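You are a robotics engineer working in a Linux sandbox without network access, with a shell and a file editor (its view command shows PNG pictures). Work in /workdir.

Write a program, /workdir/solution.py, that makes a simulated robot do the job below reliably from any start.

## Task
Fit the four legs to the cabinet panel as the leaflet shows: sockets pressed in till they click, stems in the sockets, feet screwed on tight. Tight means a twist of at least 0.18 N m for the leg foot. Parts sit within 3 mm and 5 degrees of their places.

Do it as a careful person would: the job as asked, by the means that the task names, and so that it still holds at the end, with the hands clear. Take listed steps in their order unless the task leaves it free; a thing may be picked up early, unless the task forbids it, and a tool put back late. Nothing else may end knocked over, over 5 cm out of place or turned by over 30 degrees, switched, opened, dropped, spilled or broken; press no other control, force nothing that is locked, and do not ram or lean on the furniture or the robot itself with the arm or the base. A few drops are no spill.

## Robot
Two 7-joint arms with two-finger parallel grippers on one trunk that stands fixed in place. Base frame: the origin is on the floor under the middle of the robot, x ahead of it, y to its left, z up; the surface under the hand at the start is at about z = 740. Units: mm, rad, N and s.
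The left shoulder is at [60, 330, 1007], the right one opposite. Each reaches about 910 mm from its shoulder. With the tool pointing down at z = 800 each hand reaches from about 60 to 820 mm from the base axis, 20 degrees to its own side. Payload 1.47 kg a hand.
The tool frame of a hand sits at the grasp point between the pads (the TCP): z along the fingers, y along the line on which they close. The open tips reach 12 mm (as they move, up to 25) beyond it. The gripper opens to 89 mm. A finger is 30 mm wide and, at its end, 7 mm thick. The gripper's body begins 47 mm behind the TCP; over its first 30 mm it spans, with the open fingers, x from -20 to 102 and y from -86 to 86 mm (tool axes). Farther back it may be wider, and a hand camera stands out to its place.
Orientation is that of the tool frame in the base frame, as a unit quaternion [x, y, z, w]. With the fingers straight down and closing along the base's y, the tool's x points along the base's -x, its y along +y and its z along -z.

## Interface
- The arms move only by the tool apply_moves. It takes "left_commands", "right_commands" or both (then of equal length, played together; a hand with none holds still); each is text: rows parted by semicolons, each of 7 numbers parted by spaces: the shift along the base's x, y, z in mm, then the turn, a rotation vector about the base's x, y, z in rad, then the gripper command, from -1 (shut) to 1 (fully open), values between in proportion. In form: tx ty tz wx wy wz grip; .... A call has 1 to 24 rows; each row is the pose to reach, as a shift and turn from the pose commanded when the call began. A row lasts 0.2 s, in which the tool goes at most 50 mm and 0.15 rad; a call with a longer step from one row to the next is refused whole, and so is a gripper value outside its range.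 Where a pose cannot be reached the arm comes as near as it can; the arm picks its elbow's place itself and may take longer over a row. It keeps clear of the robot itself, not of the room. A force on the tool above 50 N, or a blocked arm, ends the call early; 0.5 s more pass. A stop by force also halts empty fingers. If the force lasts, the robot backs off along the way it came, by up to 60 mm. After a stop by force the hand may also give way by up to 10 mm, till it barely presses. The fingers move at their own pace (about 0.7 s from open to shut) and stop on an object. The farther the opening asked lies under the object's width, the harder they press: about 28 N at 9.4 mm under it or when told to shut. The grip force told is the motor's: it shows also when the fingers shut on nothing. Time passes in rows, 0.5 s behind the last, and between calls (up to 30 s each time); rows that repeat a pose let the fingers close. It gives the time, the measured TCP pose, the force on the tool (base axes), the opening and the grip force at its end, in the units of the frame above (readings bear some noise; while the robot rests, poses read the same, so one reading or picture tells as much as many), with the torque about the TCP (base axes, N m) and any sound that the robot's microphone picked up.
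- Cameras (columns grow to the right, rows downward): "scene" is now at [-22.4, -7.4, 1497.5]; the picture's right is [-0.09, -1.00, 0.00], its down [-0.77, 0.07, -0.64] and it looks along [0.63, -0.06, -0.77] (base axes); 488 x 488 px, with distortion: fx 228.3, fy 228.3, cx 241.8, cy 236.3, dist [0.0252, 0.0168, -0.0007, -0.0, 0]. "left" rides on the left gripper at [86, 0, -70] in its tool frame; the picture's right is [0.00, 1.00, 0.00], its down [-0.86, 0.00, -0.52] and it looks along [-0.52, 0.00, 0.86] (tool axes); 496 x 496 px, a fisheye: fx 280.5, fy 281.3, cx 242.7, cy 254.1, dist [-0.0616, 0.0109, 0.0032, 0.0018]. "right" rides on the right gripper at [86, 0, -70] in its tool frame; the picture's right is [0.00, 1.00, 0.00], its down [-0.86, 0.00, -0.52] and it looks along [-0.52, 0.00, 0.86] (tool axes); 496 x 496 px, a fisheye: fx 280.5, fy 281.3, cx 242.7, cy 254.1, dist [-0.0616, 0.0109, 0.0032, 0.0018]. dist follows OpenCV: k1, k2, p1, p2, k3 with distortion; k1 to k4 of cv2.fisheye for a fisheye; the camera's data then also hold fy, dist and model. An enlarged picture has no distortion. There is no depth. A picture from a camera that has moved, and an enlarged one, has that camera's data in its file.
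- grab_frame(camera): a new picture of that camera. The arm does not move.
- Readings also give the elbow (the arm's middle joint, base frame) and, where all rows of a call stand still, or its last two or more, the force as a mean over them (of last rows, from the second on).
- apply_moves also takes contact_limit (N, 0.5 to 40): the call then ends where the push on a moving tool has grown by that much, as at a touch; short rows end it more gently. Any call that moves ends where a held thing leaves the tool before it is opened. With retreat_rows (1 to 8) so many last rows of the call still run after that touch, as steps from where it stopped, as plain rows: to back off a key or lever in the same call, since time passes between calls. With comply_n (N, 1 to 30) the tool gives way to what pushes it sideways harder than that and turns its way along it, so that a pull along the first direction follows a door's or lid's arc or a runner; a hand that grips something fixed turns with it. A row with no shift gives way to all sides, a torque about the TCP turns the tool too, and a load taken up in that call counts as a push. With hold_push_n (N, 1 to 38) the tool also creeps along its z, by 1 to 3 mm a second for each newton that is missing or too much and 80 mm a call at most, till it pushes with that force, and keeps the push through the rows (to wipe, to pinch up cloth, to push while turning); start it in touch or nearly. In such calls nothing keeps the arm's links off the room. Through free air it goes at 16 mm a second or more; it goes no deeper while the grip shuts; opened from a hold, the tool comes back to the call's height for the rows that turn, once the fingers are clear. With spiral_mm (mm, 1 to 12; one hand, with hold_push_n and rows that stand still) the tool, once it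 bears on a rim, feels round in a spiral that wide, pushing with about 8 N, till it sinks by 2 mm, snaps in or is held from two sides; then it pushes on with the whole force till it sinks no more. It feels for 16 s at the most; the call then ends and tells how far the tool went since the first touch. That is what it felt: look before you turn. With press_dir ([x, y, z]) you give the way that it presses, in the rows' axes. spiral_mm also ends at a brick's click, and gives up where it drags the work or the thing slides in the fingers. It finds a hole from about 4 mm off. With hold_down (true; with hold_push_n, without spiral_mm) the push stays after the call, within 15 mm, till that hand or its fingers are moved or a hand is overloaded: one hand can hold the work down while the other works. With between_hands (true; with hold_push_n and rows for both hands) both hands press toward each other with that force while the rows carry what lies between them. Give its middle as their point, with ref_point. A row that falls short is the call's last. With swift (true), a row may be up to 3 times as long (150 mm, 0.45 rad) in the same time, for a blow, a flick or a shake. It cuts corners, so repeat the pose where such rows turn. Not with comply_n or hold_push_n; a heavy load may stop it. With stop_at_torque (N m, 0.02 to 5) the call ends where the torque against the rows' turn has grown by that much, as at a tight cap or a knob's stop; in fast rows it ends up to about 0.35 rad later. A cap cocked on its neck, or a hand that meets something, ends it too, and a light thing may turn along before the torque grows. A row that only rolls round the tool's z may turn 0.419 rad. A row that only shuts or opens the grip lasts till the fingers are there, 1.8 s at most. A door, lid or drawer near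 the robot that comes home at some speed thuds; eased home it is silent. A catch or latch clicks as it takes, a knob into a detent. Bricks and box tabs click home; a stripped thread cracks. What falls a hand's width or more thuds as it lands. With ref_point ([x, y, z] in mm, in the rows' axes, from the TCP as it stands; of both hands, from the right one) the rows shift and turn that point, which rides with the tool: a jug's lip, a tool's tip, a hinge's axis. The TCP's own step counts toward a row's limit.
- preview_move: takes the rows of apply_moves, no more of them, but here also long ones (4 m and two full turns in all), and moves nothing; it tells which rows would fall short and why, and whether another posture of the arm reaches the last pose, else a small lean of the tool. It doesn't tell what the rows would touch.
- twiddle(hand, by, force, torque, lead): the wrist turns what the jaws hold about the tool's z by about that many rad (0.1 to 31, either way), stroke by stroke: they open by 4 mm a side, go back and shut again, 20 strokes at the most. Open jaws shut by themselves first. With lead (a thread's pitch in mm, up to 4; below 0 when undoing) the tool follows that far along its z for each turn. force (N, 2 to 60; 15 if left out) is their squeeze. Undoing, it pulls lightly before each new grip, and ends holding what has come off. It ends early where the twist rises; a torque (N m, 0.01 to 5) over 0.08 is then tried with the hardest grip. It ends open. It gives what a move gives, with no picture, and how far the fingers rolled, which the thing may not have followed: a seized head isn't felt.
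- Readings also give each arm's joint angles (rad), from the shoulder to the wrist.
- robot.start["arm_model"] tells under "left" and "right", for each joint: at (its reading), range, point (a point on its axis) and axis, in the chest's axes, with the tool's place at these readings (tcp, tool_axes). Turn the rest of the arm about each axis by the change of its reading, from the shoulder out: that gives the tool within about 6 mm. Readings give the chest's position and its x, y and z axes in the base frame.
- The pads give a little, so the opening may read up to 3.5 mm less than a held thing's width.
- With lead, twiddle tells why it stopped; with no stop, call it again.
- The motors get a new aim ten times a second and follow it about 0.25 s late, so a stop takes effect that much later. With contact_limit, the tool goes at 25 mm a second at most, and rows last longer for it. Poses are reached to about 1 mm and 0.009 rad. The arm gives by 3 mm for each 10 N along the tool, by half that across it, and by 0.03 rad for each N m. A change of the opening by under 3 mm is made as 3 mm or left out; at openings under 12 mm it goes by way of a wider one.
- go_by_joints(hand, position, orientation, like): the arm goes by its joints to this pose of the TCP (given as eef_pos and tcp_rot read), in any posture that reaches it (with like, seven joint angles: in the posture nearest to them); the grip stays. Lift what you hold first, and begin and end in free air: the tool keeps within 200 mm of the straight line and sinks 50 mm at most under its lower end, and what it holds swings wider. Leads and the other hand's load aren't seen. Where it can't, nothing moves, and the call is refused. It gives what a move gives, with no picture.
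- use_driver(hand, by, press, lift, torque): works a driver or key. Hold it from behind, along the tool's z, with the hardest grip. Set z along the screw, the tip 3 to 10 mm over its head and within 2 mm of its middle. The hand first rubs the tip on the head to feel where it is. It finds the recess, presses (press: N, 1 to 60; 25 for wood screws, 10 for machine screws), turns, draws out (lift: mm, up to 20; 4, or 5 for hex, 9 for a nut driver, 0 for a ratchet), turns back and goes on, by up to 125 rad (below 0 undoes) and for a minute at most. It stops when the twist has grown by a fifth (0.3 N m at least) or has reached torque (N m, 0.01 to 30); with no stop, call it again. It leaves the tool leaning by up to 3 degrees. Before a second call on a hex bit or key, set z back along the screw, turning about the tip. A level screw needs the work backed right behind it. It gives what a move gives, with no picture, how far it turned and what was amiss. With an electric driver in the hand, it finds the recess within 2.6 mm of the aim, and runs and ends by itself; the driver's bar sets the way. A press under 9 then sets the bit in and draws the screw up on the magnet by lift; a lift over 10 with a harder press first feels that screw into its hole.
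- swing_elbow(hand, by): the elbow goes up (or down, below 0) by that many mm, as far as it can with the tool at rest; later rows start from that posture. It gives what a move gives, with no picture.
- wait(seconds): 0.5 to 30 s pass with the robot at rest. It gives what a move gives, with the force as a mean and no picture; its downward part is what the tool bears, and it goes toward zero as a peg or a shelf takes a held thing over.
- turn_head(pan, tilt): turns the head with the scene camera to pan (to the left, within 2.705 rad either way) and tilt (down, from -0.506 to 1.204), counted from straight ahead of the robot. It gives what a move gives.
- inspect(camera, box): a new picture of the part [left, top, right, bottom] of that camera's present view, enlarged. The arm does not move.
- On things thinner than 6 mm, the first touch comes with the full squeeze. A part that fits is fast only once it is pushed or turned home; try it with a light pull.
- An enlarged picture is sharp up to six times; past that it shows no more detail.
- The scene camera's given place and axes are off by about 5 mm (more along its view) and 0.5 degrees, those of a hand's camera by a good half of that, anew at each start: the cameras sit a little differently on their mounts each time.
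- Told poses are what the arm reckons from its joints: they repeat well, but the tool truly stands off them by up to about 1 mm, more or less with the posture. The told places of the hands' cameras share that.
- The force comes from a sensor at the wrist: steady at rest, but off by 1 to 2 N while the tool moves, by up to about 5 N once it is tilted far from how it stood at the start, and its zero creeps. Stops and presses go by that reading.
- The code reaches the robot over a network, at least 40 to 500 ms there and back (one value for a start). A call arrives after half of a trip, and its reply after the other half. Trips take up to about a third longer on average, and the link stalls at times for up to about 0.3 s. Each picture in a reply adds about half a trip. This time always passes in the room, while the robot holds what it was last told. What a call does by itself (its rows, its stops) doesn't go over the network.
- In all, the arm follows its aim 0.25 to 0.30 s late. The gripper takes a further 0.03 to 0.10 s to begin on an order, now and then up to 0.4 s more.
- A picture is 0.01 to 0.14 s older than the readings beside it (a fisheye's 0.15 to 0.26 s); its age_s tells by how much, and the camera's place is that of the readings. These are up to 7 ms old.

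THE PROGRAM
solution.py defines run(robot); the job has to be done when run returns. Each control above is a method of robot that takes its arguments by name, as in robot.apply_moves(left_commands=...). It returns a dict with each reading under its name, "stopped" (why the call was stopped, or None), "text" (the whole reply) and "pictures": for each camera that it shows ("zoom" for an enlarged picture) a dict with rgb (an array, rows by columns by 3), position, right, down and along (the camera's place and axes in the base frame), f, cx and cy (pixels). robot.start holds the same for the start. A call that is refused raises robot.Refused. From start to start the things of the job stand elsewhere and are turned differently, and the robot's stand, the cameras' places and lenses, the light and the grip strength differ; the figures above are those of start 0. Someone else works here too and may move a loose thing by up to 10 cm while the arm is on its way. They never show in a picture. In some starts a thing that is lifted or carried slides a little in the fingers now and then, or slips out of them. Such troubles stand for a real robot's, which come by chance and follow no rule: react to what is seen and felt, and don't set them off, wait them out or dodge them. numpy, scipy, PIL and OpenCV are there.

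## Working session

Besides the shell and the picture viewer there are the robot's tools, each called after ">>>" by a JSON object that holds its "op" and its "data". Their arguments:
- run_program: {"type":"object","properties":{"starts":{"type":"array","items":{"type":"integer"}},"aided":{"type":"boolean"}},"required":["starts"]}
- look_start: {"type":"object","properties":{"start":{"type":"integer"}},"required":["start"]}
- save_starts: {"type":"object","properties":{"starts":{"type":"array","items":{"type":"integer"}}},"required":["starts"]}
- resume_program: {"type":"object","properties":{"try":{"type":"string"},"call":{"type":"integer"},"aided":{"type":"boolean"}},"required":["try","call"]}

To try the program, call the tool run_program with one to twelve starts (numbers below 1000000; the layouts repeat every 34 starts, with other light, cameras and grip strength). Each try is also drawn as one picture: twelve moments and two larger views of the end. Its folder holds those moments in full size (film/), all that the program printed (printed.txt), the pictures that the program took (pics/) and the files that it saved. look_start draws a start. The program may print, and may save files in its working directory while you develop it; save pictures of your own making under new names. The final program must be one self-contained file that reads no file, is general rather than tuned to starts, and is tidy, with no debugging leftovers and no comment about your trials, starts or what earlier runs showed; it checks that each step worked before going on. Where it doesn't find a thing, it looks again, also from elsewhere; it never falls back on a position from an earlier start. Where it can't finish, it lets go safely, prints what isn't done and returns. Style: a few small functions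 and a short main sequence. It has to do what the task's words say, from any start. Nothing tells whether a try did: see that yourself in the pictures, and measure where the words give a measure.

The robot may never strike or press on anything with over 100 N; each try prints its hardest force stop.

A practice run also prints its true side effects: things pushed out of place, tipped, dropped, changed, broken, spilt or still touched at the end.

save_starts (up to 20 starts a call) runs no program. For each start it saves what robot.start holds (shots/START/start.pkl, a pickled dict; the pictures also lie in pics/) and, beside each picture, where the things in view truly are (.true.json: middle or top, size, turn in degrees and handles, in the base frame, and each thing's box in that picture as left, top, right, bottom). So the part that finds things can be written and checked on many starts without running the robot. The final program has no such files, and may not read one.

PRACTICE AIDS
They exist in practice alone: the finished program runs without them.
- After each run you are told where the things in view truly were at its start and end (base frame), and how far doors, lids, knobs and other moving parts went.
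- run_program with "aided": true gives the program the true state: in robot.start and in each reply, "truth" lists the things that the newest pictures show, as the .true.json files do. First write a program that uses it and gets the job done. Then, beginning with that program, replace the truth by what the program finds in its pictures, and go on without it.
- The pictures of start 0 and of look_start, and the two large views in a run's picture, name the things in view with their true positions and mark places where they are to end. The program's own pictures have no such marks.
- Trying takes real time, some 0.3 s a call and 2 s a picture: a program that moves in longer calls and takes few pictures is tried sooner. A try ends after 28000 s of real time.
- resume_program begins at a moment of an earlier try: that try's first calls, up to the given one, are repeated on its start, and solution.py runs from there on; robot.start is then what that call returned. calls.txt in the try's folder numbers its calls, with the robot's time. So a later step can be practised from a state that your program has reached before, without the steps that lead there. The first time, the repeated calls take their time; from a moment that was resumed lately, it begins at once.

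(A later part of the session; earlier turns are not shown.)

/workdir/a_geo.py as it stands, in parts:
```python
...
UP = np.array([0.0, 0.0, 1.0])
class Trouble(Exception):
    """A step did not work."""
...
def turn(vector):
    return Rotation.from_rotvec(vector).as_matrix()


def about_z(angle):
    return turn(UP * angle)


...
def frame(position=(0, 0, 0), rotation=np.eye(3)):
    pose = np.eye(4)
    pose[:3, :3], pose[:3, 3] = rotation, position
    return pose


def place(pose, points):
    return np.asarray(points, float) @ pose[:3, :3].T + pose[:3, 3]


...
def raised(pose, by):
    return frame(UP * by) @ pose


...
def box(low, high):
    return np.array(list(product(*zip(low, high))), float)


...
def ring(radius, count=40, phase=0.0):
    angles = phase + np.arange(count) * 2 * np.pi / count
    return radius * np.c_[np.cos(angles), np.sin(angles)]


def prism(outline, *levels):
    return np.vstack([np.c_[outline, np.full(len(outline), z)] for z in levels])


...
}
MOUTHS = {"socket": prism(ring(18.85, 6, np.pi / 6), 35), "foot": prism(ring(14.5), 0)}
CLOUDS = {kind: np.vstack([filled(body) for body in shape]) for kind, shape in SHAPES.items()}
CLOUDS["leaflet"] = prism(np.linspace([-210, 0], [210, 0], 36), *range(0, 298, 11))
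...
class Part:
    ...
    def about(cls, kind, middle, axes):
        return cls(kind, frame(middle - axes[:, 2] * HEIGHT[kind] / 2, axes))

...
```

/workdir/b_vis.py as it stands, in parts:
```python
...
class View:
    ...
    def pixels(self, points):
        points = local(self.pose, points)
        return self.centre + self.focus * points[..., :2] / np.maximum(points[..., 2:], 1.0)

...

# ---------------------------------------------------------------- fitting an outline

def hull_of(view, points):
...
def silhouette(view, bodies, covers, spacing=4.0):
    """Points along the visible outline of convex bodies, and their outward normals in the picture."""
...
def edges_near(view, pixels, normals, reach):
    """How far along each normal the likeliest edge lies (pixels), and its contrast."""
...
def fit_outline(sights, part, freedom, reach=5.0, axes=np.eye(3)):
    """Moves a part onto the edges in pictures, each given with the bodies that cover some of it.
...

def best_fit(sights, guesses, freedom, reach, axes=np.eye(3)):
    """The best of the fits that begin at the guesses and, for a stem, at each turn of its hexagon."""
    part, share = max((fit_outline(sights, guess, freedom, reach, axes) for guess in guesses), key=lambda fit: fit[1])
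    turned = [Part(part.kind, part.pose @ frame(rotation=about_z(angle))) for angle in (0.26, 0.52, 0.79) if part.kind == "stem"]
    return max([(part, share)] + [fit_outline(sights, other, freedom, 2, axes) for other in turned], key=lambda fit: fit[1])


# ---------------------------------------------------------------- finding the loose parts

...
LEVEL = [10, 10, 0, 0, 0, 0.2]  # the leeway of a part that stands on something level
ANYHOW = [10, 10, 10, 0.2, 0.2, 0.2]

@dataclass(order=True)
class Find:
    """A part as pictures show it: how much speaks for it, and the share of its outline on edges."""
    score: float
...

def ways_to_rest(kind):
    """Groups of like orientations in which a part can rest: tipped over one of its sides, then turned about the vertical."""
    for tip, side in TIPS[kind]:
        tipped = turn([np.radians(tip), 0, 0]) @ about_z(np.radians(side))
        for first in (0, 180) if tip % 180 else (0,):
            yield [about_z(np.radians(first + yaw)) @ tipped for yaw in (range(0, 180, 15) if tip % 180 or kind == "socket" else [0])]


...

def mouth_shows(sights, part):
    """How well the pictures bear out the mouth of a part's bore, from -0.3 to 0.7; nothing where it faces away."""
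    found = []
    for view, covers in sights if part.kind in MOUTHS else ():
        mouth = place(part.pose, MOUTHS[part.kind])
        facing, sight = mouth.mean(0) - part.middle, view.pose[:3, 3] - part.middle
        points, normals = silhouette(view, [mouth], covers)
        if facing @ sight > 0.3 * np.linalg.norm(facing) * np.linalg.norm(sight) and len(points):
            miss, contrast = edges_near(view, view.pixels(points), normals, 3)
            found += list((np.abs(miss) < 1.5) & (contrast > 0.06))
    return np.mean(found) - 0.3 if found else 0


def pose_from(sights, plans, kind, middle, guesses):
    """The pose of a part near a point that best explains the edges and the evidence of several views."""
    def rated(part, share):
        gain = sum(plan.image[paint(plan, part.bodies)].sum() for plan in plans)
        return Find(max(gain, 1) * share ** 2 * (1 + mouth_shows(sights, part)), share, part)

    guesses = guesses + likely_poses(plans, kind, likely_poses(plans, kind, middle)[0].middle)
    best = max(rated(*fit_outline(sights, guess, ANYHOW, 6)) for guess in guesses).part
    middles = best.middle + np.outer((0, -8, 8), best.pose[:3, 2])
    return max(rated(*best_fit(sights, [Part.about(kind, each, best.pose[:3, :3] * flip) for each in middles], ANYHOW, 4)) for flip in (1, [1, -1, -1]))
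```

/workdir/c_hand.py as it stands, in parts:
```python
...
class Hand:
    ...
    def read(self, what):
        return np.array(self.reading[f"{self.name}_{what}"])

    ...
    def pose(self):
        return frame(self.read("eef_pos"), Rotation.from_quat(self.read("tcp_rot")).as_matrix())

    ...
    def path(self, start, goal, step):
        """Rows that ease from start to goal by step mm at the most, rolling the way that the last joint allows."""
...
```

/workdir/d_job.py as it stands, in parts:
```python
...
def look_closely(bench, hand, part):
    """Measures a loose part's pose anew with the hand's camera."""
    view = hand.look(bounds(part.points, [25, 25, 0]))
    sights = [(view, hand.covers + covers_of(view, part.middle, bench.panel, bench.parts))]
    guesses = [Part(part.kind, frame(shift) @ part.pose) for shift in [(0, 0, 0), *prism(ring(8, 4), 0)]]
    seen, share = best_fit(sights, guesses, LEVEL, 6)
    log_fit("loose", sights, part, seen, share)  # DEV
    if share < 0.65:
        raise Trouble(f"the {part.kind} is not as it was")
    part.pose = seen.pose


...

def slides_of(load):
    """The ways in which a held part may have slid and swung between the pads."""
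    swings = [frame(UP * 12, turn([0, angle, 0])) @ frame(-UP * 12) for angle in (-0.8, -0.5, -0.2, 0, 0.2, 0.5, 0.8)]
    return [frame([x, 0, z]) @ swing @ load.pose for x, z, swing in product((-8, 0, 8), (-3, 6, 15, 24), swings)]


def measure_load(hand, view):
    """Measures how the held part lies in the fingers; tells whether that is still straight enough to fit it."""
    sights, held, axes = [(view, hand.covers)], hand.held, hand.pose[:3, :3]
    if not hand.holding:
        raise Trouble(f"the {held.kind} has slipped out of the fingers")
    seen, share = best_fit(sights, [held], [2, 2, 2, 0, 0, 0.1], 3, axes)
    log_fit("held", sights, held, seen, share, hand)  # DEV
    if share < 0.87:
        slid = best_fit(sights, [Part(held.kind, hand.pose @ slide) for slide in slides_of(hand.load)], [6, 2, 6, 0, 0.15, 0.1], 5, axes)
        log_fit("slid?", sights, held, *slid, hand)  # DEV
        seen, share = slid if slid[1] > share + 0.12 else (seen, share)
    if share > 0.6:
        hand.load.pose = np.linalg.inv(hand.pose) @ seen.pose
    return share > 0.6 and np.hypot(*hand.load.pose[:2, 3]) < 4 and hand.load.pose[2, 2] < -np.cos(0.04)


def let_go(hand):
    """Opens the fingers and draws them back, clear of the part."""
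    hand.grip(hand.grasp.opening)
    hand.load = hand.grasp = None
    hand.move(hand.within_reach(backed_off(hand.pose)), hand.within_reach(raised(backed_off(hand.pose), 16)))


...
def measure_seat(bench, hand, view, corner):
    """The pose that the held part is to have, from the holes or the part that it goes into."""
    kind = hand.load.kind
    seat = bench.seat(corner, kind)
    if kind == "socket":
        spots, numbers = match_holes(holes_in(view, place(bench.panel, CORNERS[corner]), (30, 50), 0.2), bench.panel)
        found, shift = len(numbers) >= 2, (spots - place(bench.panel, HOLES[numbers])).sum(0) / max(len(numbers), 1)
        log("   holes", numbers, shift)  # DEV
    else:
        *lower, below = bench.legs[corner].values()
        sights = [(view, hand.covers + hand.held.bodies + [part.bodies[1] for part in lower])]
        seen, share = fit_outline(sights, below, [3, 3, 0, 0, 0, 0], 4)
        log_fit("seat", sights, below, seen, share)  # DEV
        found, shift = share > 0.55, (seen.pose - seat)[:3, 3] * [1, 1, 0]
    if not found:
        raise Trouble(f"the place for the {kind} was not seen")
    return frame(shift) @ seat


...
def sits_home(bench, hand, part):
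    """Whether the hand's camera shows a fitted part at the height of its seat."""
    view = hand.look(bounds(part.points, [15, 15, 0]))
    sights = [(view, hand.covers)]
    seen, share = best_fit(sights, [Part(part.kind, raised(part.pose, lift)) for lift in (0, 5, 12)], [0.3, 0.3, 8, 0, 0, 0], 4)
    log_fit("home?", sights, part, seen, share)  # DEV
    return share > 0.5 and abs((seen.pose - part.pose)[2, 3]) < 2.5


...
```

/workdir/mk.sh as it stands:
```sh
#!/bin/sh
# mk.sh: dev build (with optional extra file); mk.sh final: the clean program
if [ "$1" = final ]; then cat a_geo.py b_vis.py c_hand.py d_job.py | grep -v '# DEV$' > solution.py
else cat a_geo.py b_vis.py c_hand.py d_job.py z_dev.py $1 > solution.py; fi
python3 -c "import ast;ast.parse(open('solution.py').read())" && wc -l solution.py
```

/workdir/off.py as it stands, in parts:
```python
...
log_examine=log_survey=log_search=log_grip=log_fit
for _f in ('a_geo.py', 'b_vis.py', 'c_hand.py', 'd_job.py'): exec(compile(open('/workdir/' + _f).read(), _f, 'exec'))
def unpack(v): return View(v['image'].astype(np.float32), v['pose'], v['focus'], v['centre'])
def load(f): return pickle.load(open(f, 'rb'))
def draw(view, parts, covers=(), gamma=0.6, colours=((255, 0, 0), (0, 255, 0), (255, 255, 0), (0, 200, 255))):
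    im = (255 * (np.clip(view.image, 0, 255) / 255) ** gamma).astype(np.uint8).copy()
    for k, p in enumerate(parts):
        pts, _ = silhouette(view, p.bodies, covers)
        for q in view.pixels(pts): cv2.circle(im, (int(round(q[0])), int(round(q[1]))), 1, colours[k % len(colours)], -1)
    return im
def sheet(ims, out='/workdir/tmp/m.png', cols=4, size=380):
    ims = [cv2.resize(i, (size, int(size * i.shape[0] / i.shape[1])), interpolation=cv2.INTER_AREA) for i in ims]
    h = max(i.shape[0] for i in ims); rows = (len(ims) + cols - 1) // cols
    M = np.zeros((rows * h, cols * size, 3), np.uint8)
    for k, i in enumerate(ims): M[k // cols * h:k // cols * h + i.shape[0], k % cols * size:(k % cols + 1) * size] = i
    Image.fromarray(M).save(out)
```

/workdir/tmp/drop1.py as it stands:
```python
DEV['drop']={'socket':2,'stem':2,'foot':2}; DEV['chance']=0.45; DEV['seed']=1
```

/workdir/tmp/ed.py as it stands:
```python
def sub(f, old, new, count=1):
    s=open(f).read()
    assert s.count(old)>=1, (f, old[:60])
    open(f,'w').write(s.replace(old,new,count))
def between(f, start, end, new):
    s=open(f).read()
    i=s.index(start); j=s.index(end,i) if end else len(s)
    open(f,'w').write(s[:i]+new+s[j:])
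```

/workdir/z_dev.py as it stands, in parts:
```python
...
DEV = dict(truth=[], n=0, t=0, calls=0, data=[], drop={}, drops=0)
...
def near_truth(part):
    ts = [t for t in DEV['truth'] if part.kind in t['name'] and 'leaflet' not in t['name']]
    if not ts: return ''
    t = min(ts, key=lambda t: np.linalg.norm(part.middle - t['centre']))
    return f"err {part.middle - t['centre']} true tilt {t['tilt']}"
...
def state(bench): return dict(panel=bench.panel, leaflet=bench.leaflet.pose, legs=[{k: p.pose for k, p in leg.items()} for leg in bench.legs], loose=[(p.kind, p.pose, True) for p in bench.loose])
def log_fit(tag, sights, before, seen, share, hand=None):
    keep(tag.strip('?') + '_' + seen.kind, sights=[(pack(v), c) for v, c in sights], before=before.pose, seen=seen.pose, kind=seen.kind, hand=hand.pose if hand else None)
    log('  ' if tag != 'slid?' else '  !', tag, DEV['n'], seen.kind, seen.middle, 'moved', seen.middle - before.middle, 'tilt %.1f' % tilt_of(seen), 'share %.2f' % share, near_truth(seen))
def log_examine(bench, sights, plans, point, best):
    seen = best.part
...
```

View /workdir/tmp/m.png

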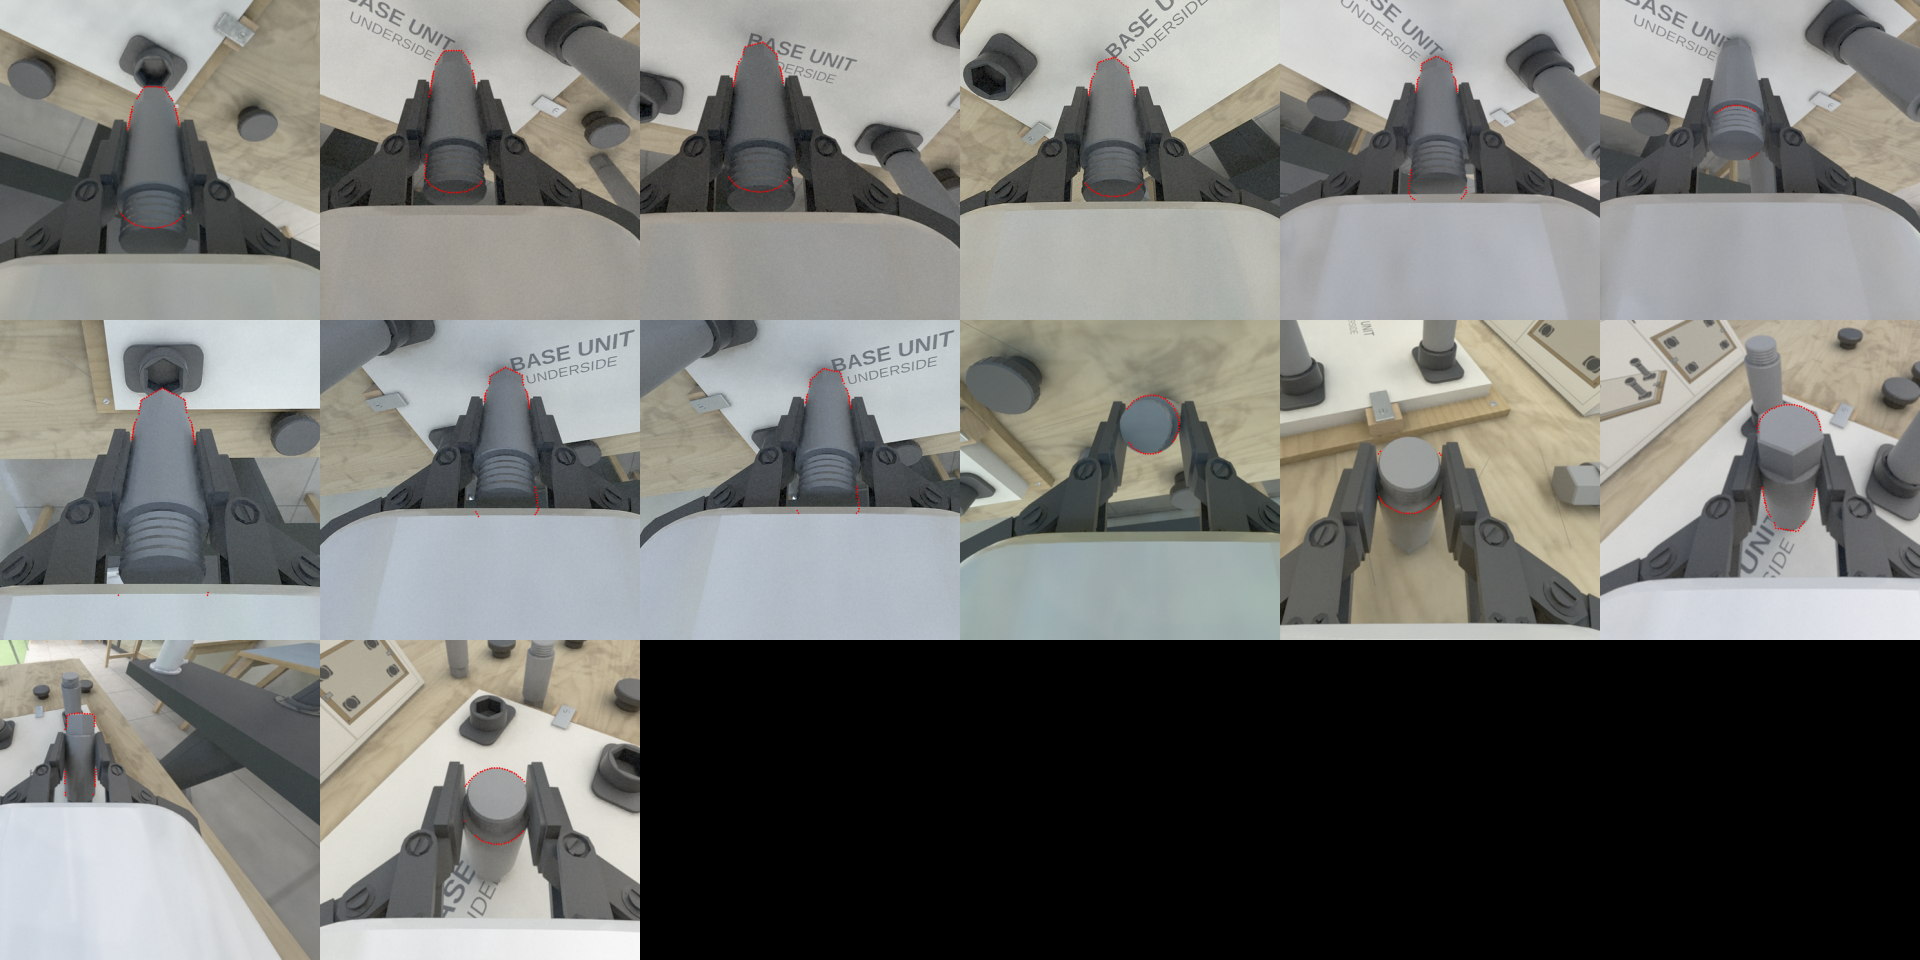

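```bash
cd /workdir && python3 - <<'EOF'
exec(open('tmp/ed.py').read())
sub('a_geo.py','''MOUTHS = {"socket": prism(ring(18.85, 6, np.pi / 6), 35), "foot": prism(ring(14.5), 0)}
''','''END_FACES = {"socket": [prism(ring(18.85, 6, np.pi / 6), 35)], "foot": [prism(ring(14.5), 0)],
             "stem": [prism(ring(12.3), 100), prism(ring(16.15, 6, np.pi / 6), 0)]}
''')
V='b_vis.py'
between(V,'def mouth_shows(','def pose_from(','')
sub(V,'(1 + mouth_shows(sights, part))','(1 + ends_show(sights, part))')
between(V,'def best_fit(','# ---------------------------------------------------------------- finding the loose','''def ends_show(sights, part):
    """How well the pictures bear out the rims of a part's ends that face the camera, from -0.3 to 0.7."""
    found = []
    for (view, covers), face in product(sights, END_FACES[part.kind]):
        rim = place(part.pose, face)
        facing, sight = rim.mean(0) - part.middle, view.pose[:3, 3] - rim.mean(0)
        points, normals = silhouette(view, [rim], covers)
        if facing @ sight > 0.25 * np.linalg.norm(facing) * np.linalg.norm(sight) and len(points):
            miss, contrast = edges_near(view, view.pixels(points), normals, 3)
            found += list((np.abs(miss) < 1.5) & (contrast > 0.06))
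    return np.mean(found) - 0.3 if found else 0


def best_fit(sights, guesses, freedom, reach, axes=np.eye(3)):
    """The best of the fits that begin at the guesses and, for a stem, at each turn of its hexagon."""
    def rated(part, share):
        length = sum(len(silhouette(view, part.bodies, covers)[0]) for view, covers in sights)
        return Find(length ** 0.5 * share ** 2 * (1 + ends_show(sights, part)), share, part)

    best = max(rated(*fit_outline(sights, guess, freedom, reach, axes)) for guess in guesses)
    turned = [Part("stem", best.part.pose @ frame(rotation=about_z(angle))) for angle in (0.26, 0.52, 0.79) if best.part.kind == "stem"]
    return max([best] + [rated(*fit_outline(sights, other, freedom, 2, axes)) for other in turned])


''')
s=open(V).read()
i=s.index('\n\n@dataclass(order=True)'); j=s.index('def ways_to_rest')
cls=s[i:j]; s=s[:i]+'\n\n'+s[j:]
s=s.replace('# ---------------------------------------------------------------- fitting an outline\n','# ---------------------------------------------------------------- fitting an outline\n'+cls[1:].rstrip('\n')+'\n\n')
open(V,'w').write(s)
between(V,'    middles = best.middle + np.outer',None,'''    middles = best.middle + np.outer((0, -8, 8), best.pose[:3, 2])
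    ends = [best_fit(sights, [Part.about(kind, each, best.pose[:3, :3] * flip) for each in middles], ANYHOW, 4) for flip in (1, [1, -1, -1])]
    return max(rated(end.part, end.share) for end in ends)
''')
J='d_job.py'
between(J,'def slides_of(','def let_go(','''def slides_of(load):
    """The ways in which a held part may have slid between the pads; one held crosswise may also have swung."""
    crosswise = abs(load.pose[2, 2]) < 0.95
    angles = (-0.8, -0.5, -0.2, 0, 0.2, 0.5, 0.8) if crosswise else (-0.15, 0, 0.15)
    swings = [frame(UP * 12, turn([0, angle, 0])) @ frame(-UP * 12) for angle in angles]
    return [frame([x, 0, z]) @ swing @ load.pose for x, z, swing in product(range(-24 if crosswise else -8, 9, 8), (-3, 6, 15, 24), swings)]


def measure_load(hand, view):
    """Measures how the held part lies in the fingers; tells whether that is still straight enough to fit it."""
    sights, held, axes = [(view, hand.covers)], hand.held, hand.pose[:3, :3]
    if not hand.holding:
        raise Trouble(f"the {held.kind} has slipped out of the fingers")
    seen = best_fit(sights, [held], [2, 2, 2, 0, 0, 0.1], 3, axes)
    log_fit("held", sights, held, seen, hand)  # DEV
    if seen.share < 0.87:
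        slid = best_fit(sights, [Part(held.kind, hand.pose @ slide) for slide in slides_of(hand.load)], [6, 2, 6, 0, 0.15, 0.1], 5, axes)
        log_fit("slid?", sights, held, slid, hand)  # DEV
        seen = slid if slid.score > 1.35 * seen.score else seen
    if seen.share > 0.6:
        hand.load.pose = np.linalg.inv(hand.pose) @ seen.part.pose
    return seen.share > 0.6 and np.hypot(*hand.load.pose[:2, 3]) < 4 and hand.load.pose[2, 2] < -np.cos(0.04)


''')
sub(J,'''    seen, share = best_fit(sights, guesses, LEVEL, 6)
    log_fit("loose", sights, part, seen, share)  # DEV
    if share < 0.65:
        raise Trouble(f"the {part.kind} is not as it was")
    part.pose = seen.pose''','''    seen = best_fit(sights, guesses, LEVEL, 6)
    log_fit("loose", sights, part, seen)  # DEV
    if seen.share < 0.65:
        raise Trouble(f"the {part.kind} is not as it was")
    part.pose = seen.part.pose''')
sub(J,'''    seen, share = best_fit(sights, [Part(part.kind, raised(part.pose, lift)) for lift in (0, 5, 12)], [0.3, 0.3, 8, 0, 0, 0], 4)
    log_fit("home?", sights, part, seen, share)  # DEV
    return share > 0.5 and abs((seen.pose - part.pose)[2, 3]) < 2.5''','''    seen = best_fit(sights, [Part(part.kind, raised(part.pose, lift)) for lift in (0, 5, 12)], [0.3, 0.3, 8, 0, 0, 0], 4)
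    log_fit("home?", sights, part, seen)  # DEV
    return seen.share > 0.5 and abs((seen.part.pose - part.pose)[2, 3]) < 2.5''')
sub(J,'log_fit("seat", sights, below, seen, share)','log_fit("seat", sights, below, Find(0, share, seen))')
sub('z_dev.py','''def log_fit(tag, sights, before, seen, share, hand=None):
''','''def log_fit(tag, sights, before, find, hand=None):
    seen, share = find.part, find.share
''')
sub('z_dev.py',"'share %.2f' % share, near_truth(seen))\ndef log_examine","'share %.2f score %.1f' % (share, find.score), near_truth(seen))\ndef log_examine")
EOF
cat > tmp/v8.py <<'EOF'
import sys; sys.path.insert(0,'/workdir')
from off import *
from multiprocessing import Pool
cv2.setNumThreads(1)
def one(f):
    d=load(f); kind=d['kind']; held=Part(kind,d['before'])
    v,cs=d['sights'][0]
    ref=box([-20,-40,-60],[19,40,-42.5])
    if d.get('hand') is not None: pose=d['hand']
    else:
        ax=np.array([cs[0][4]-cs[0][0],cs[0][2]-cs[0][0],cs[0][1]-cs[0][0]]).T; ax/=np.linalg.norm(ax,axis=0)
        mid=(cs[4].mean(0)+cs[5].mean(0))/2; pose=frame(mid+ax[:,2]*31,ax)
    sights=[(unpack(v),cs[:6]+[place(pose,ref)])]
    loadp=Part(kind,np.linalg.inv(pose)@held.pose); t0=time.process_time()
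    s0=best_fit(sights,[held],[2,2,2,0,0,0.1],3,pose[:3,:3])
    s1=best_fit(sights,[Part(kind,pose@s) for s in slides_of(loadp)],[6,2,6,0,0.15,0.1],5,pose[:3,:3])
    ts=[t for t in d['truth'] if kind in t['name'] and 'leaflet' not in t['name']]
    t=min(ts,key=lambda t:np.linalg.norm(held.middle-t['centre'])) if ts else dict(centre=[0,0,0],tilt=0)
    tl=lambda p:np.degrees(np.arccos(np.clip(p.pose[2,2],-1,1)))
    p=(s1 if s1.score>1.35*s0.score and s0.share<0.87 else s0).part
    e=np.linalg.norm(p.middle-t['centre']); bad=e>3 or abs(tl(p)-t['tilt'])>3
    return f"{'BAD' if bad else '   '} {f[14:]:32s} tight {s0.share:.2f}/{s0.score:.1f} wide {s1.share:.2f}/{s1.score:.1f} true move {(t['centre']-held.middle)@pose[:3,:3]} tilt {tl(held):.0f}->{t['tilt']} | err {e:.1f} tilt {tl(p):.0f} wide err {np.linalg.norm(s1.part.middle-t['centre']):.1f}",(draw(sights[0][0],[p],sights[0][1]) if bad else None)
with Pool(2) as p: R=p.map(one,sorted(glob.glob('/workdir/runs/'+(sys.argv[1] if sys.argv[1:] else '02[01]')+'*/d*_slid_*')),1)
print('\n'.join(r[0] for r in R))
ims=[r[1] for r in R if r[1] is not None]
if ims: sheet(ims[:24],cols=6,size=320)
EOF
python3 tmp/v8.py
```

```text
    020_start1/d023_slid_stem.pkl    tight 0.66/4.6 wide 0.86/6.2 true move [0.2 0.3 0.1] tilt 0->0 | err 1.2 tilt 0 wide err 4.4
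    020_start1/d030_slid_stem.pkl    tight 0.93/6.0 wide 1.00/6.8 true move [ 0.3  1.2 -0.2] tilt 1->1 | err 0.9 tilt 1 wide err 2.0
    020_start10/d017_slid_stem.pkl   tight 0.92/8.7 wide 0.97/10.7 true move [ 0.5 -0.5 -0.1] tilt 1->1 | err 1.4 tilt 1 wide err 1.0
    020_start10/d022_slid_stem.pkl   tight 0.92/9.1 wide 0.96/8.0 true move [ 0.1  1.3 -0.2] tilt 0->0 | err 1.1 tilt 0 wide err 2.0
    020_start10/d027_slid_stem.pkl   tight 0.17/0.2 wide 0.98/9.4 true move [ 5.8  1.6 15.5] tilt 1->0 | err 1.2 tilt 0 wide err 1.2
    020_start10/d030_slid_stem.pkl   tight 0.94/5.6 wide 0.96/9.4 true move [ 0.1 -1.1  0.1] tilt 0->0 | err 1.4 tilt 0 wide err 1.4
    020_start10/d037_slid_stem.pkl   tight 0.89/9.4 wide 0.92/7.9 true move [ 0.3 -0.4  0.3] tilt 0->0 | err 1.1 tilt 0 wide err 1.4
    020_start11/d017_slid_stem.pkl   tight 0.98/11.0 wide 0.98/11.1 true move [ 1.5 -1.1  0.2] tilt 1->1 | err 2.7 tilt 1 wide err 3.2
    020_start11/d022_slid_stem.pkl   tight 0.97/10.5 wide 0.98/10.9 true move [ 0.7 -1.1  0.1] tilt 0->0 | err 2.3 tilt 0 wide err 3.3
BAD 020_start11/d024_slid_stem.pkl   tight 0.89/10.2 wide 0.98/10.9 true move [ 2.3 -1.4 -5.8] tilt 0->3 | err 6.3 tilt 0 wide err 3.0
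    020_start11/d028_slid_stem.pkl   tight 0.92/9.3 wide 0.94/12.1 true move [ 0.9 -0.5 -0.2] tilt 0->0 | err 1.6 tilt 0 wide err 5.8
    020_start11/d033_slid_stem.pkl   tight 0.88/9.3 wide 0.97/11.4 true move [ 0.3 -1.1  0.4] tilt 0->0 | err 2.2 tilt 0 wide err 2.8
BAD 020_start11/d035_slid_stem.pkl   tight 0.82/8.3 wide 0.91/9.4 true move [-0.8 -1.8 -6.9] tilt 0->6 | err 6.5 tilt 0 wide err 2.3
    020_start11/d040_slid_stem.pkl   tight 0.90/5.6 wide 0.88/5.2 true move [ 0.9 -0.7  0.7] tilt 0->1 | err 1.4 tilt 0 wide err 1.7
    020_start11/d047_slid_stem.pkl   tight 0.93/6.5 wide 0.89/10.8 true move [-0.  -1.3 -0.2] tilt 0->0 | err 1.8 tilt 0 wide err 4.8
    020_start11/d053_slid_foot.pkl   tight 0.51/2.8 wide 0.95/9.6 true move [0.3 0.6 5.5] tilt 0->0 | err 1.3 tilt 1 wide err 1.3
    020_start16/d019_slid_stem.pkl   tight 0.94/5.4 wide 0.98/11.7 true move [ 0.9  2.  -0.4] tilt 1->1 | err 1.7 tilt 1 wide err 1.8
    020_start16/d024_slid_stem.pkl   tight 0.94/4.6 wide 0.94/8.9 true move [ 0.2 -0.5 -0.1] tilt 0->0 | err 0.6 tilt 0 wide err 1.4
    020_start16/d029_slid_stem.pkl   tight 0.97/4.4 wide 0.73/5.5 true move [-0.4  0.7  0.2] tilt 1->1 | err 0.9 tilt 1 wide err 5.1
    020_start16/d032_slid_stem.pkl   tight 0.98/4.7 wide 0.93/6.8 true move [ 0.4  1.7 -0.1] tilt 0->0 | err 1.5 tilt 0 wide err 3.6
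    020_start16/d039_slid_stem.pkl   tight 0.98/9.3 wide 1.00/10.5 true move [-0.3 -0.   0.3] tilt 0->0 | err 0.4 tilt 0 wide err 0.7
BAD 020_start16/d041_slid_stem.pkl   tight 0.89/9.0 wide 1.00/10.6 true move [-0.4  0.2 -5. ] tilt 0->3 | err 4.2 tilt 0 wide err 1.6
    020_start16/d045_slid_stem.pkl   tight 0.96/8.0 wide 0.96/10.0 true move [-0.   0.5 -0. ] tilt 0->0 | err 0.5 tilt 0 wide err 0.6
    020_start5/d017_slid_stem.pkl    tight 0.98/7.9 wide 0.96/9.9 true move [-0.5  0.3  0.1] tilt 1->0 | err 0.7 tilt 1 wide err 0.7
    020_start5/d019_slid_stem.pkl    tight 0.86/5.2 wide 0.93/6.4 true move [1.  0.5 2.4] tilt 0->3 | err 2.0 tilt 0 wide err 0.9
    020_start5/d023_slid_stem.pkl    tight 0.89/5.9 wide 0.92/6.7 true move [ 0.5  0.3 -0.3] tilt 0->0 | err 0.3 tilt 0 wide err 0.6
    020_start5/d028_slid_stem.pkl    tight 1.00/7.0 wide 0.98/9.8 true move [ 0.2 -0.4 -0.2] tilt 0->0 | err 0.6 tilt 0 wide err 0.9
    020_start5/d035_slid_stem.pkl    tight 0.97/7.6 wide 0.98/9.6 true move [-0.1  0.8 -0.2] tilt 0->0 | err 0.7 tilt 0 wide err 0.7
    020_start5/d042_slid_stem.pkl    tight 0.95/10.5 wide 0.96/6.5 true move [-0.7 -0.1  0.3] tilt 1->2 | err 0.7 tilt 1 wide err 0.7
    020_start9/d013_slid_socket.pkl  tight 0.87/7.4 wide 0.99/10.7 true move [-0.2 -0.2 -1.3] tilt 0->3 | err 1.0 tilt 2 wide err 1.0
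    020_start9/d020_slid_stem.pkl    tight 0.98/8.7 wide 0.98/9.4 true move [ 0.2 -0.6  0.5] tilt 0->0 | err 1.1 tilt 0 wide err 1.1
    020_start9/d025_slid_stem.pkl    tight 0.84/5.9 wide 0.96/9.7 true move [ 0.5  0.8 -0.4] tilt 0->0 | err 2.1 tilt 2 wide err 2.1
BAD 020_start9/d027_slid_stem.pkl    tight 0.96/6.5 wide 1.00/9.5 true move [ 2.1 -0.4  2.7] tilt 0->4 | err 3.5 tilt 0 wide err 2.8
    020_start9/d031_slid_stem.pkl    tight 0.98/9.3 wide 0.98/9.5 true move [ 0.3  0.2 -0.6] tilt 0->0 | err 1.0 tilt 0 wide err 1.0
BAD 020_start9/d036_slid_stem.pkl    tight 0.17/0.2 wide 0.93/9.2 true move [ 7.5 -0.1 11. ] tilt 0->0 | err 2.0 tilt 5 wide err 2.0
    020_start9/d039_slid_stem.pkl    tight 0.98/7.5 wide 1.00/11.8 true move [ 1.1 -1.2  0.3] tilt 0->0 | err 0.5 tilt 0 wide err 0.3
    020_start9/d046_slid_stem.pkl    tight 0.98/8.3 wide 1.00/11.1 true move [ 0.2 -0.4  0.2] tilt 0->0 | err 0.7 tilt 0 wide err 1.6
    020_start9/d048_slid_stem.pkl    tight 0.89/5.1 wide 0.92/9.9 true move [ 1.5 -0.1  2.6] tilt 0->3 | err 2.7 tilt 0 wide err 3.7
    020_start9/d052_slid_stem.pkl    tight 0.95/7.7 wide 1.00/10.7 true move [ 0.1  0.4 -0.8] tilt 1->1 | err 0.3 tilt 1 wide err 0.5
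    020_start9/d057_slid_stem.pkl    tight 0.98/8.5 wide 0.98/11.4 true move [-0.   0.1 -0.2] tilt 0->0 | err 0.3 tilt 0 wide err 0.3
BAD 020_start9/d059_slid_stem.pkl    tight 0.89/8.0 wide 0.97/9.5 true move [ 0.8 -0.   3.8] tilt 0->2 | err 3.4 tilt 0 wide err 1.7
    020_start9/d063_slid_stem.pkl    tight 0.98/7.0 wide 0.96/10.0 true move [0.  0.2 0.2] tilt 1->1 | err 0.5 tilt 1 wide err 1.0
    020_start9/d065_slid_stem.pkl    tight 0.94/6.3 wide 1.00/9.8 true move [-0.4  0.6 -2.2] tilt 0->3 | err 1.9 tilt 0 wide err 1.6
    020_start9/d069_slid_stem.pkl    tight 0.98/4.9 wide 0.96/10.5 true move [ 0.6  0.5 -0.1] tilt 1->1 | err 0.5 tilt 1 wide err 1.0
BAD 021_start0/d028_slid_stem.pkl    tight 0.17/0.3 wide 0.45/2.2 true move [-14.2   5.1  18.7] tilt 1->41 | err 26.0 tilt 11 wide err 26.0
    021_start0/d070_slid_foot.pkl    tight 0.71/5.5 wide 0.94/9.7 true move [2.3 1.2 0.1] tilt 0->3 | err 1.0 tilt 4 wide err 1.0
    021_start12/d035_slid_stem.pkl   tight 0.84/5.9 wide 0.89/7.0 true move [-0.   0.9 -0.3] tilt 0->0 | err 1.5 tilt 0 wide err 1.5
    021_start13/d031_slid_stem.pkl   tight 0.82/6.5 wide 0.78/7.9 true move [ 1.   0.2 -0.1] tilt 0->1 | err 1.2 tilt 0 wide err 5.8
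    021_start13/d036_slid_stem.pkl   tight 0.46/1.7 wide 0.98/8.3 true move [-19.8  -0.2   4.8] tilt 2->0 | err 0.8 tilt 0 wide err 0.8
    021_start13/d040_slid_stem.pkl   tight 0.37/1.3 wide 1.00/11.2 true move [-4.5  0.2 22.3] tilt 0->1 | err 1.3 tilt 0 wide err 1.3
    021_start13/d049_slid_stem.pkl   tight 0.68/4.1 wide 0.98/9.6 true move [-0.3 -0.3  0.3] tilt 28->25 | err 0.9 tilt 25 wide err 0.9
    021_start2/d016_slid_socket.pkl  tight 0.14/0.1 wide 1.00/11.9 true move [-5.6 -0.2 18.6] tilt 0->0 | err 1.2 tilt 0 wide err 1.2
BAD 021_start2/d047_slid_stem.pkl    tight 0.66/3.7 wide 0.72/4.4 true move [-0.5 -0.1 -1. ] tilt 3->175 | err 2.3 tilt 3 wide err 2.9
    021_start2/d058_slid_stem.pkl    tight 0.83/6.9 wide 0.84/8.4 true move [-0.3 -0.9  0.2] tilt 1->1 | err 1.3 tilt 1 wide err 1.4
BAD 021_start4/d043_slid_stem.pkl    tight 0.75/3.6 wide 0.90/5.2 true move [-0.5 -0.8 -0.5] tilt 46->134 | err 24.7 tilt 52 wide err 24.7
    021_start4/d047_slid_stem.pkl    tight 0.73/6.5 wide 0.97/10.1 true move [-1.6  0.  -0.3] tilt 2->5 | err 1.3 tilt 5 wide err 1.3
    021_start7/d030_slid_stem.pkl    tight 0.33/0.9 wide 0.86/6.7 true move [-21.1  -1.1  -2.9] tilt 3->1 | err 1.1 tilt 2 wide err 1.1
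    021_start7/d043_slid_stem.pkl    tight 0.78/7.2 wide 0.88/9.1 true move [ 0.6  0.  -0.5] tilt 0->1 | err 1.2 tilt 0 wide err 2.3
BAD 021_start7/d050_slid_stem.pkl    tight 0.82/4.7 wide 0.72/7.6 true move [ 0.3 -0.4 -0.1] tilt 0->0 | err 5.6 tilt 2 wide err 5.6
```

```bash
cd /workdir && python3 - <<'EOF'
exec(open('tmp/ed.py').read())
sub('b_vis.py','for other in turned])','for other in turned], key=lambda find: find.share)')
sub('d_job.py','seen = slid if slid.score > 1.35 * seen.score else seen','seen = slid if slid > seen and slid.share > seen.share + 0.1 else seen')
sub('tmp/v8.py','s1.score>1.35*s0.score and','s1>s0 and s1.share>s0.share+0.1 and')
EOF
python3 tmp/v8.py | grep BAD; echo "DEV['drop']={'socket':2,'stem':2,'foot':2}; DEV['chance']=0.4; DEV['seed']=2" > tmp/drop1.py; ./mk.sh tmp/drop1.py; python3 -m pyflakes solution.py 2>/dev/null | head
```

```text
BAD 020_start11/d024_slid_stem.pkl   tight 0.89/10.2 wide 0.98/10.9 true move [ 2.3 -1.4 -5.8] tilt 0->3 | err 6.3 tilt 0 wide err 3.0
BAD 020_start11/d035_slid_stem.pkl   tight 0.82/8.3 wide 0.91/9.4 true move [-0.8 -1.8 -6.9] tilt 0->6 | err 6.5 tilt 0 wide err 2.3
BAD 020_start16/d041_slid_stem.pkl   tight 0.89/9.0 wide 1.00/10.6 true move [-0.4  0.2 -5. ] tilt 0->3 | err 4.2 tilt 0 wide err 1.6
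BAD 020_start9/d027_slid_stem.pkl    tight 0.96/6.5 wide 1.00/9.5 true move [ 2.1 -0.4  2.7] tilt 0->4 | err 3.5 tilt 0 wide err 2.8
BAD 020_start9/d059_slid_stem.pkl    tight 0.89/8.0 wide 0.97/9.5 true move [ 0.8 -0.   3.8] tilt 0->2 | err 3.4 tilt 0 wide err 1.7
BAD 021_start0/d028_slid_stem.pkl    tight 0.17/0.3 wide 0.46/2.0 true move [-14.2   5.1  18.7] tilt 1->41 | err 26.3 tilt 12 wide err 26.3
BAD 021_start2/d047_slid_stem.pkl    tight 0.66/3.7 wide 0.72/4.4 true move [-0.5 -0.1 -1. ] tilt 3->175 | err 2.3 tilt 3 wide err 2.9
BAD 021_start4/d043_slid_stem.pkl    tight 0.75/3.6 wide 0.90/5.2 true move [-0.5 -0.8 -0.5] tilt 46->134 | err 24.7 tilt 52 wide err 24.7
1391 solution.py
```

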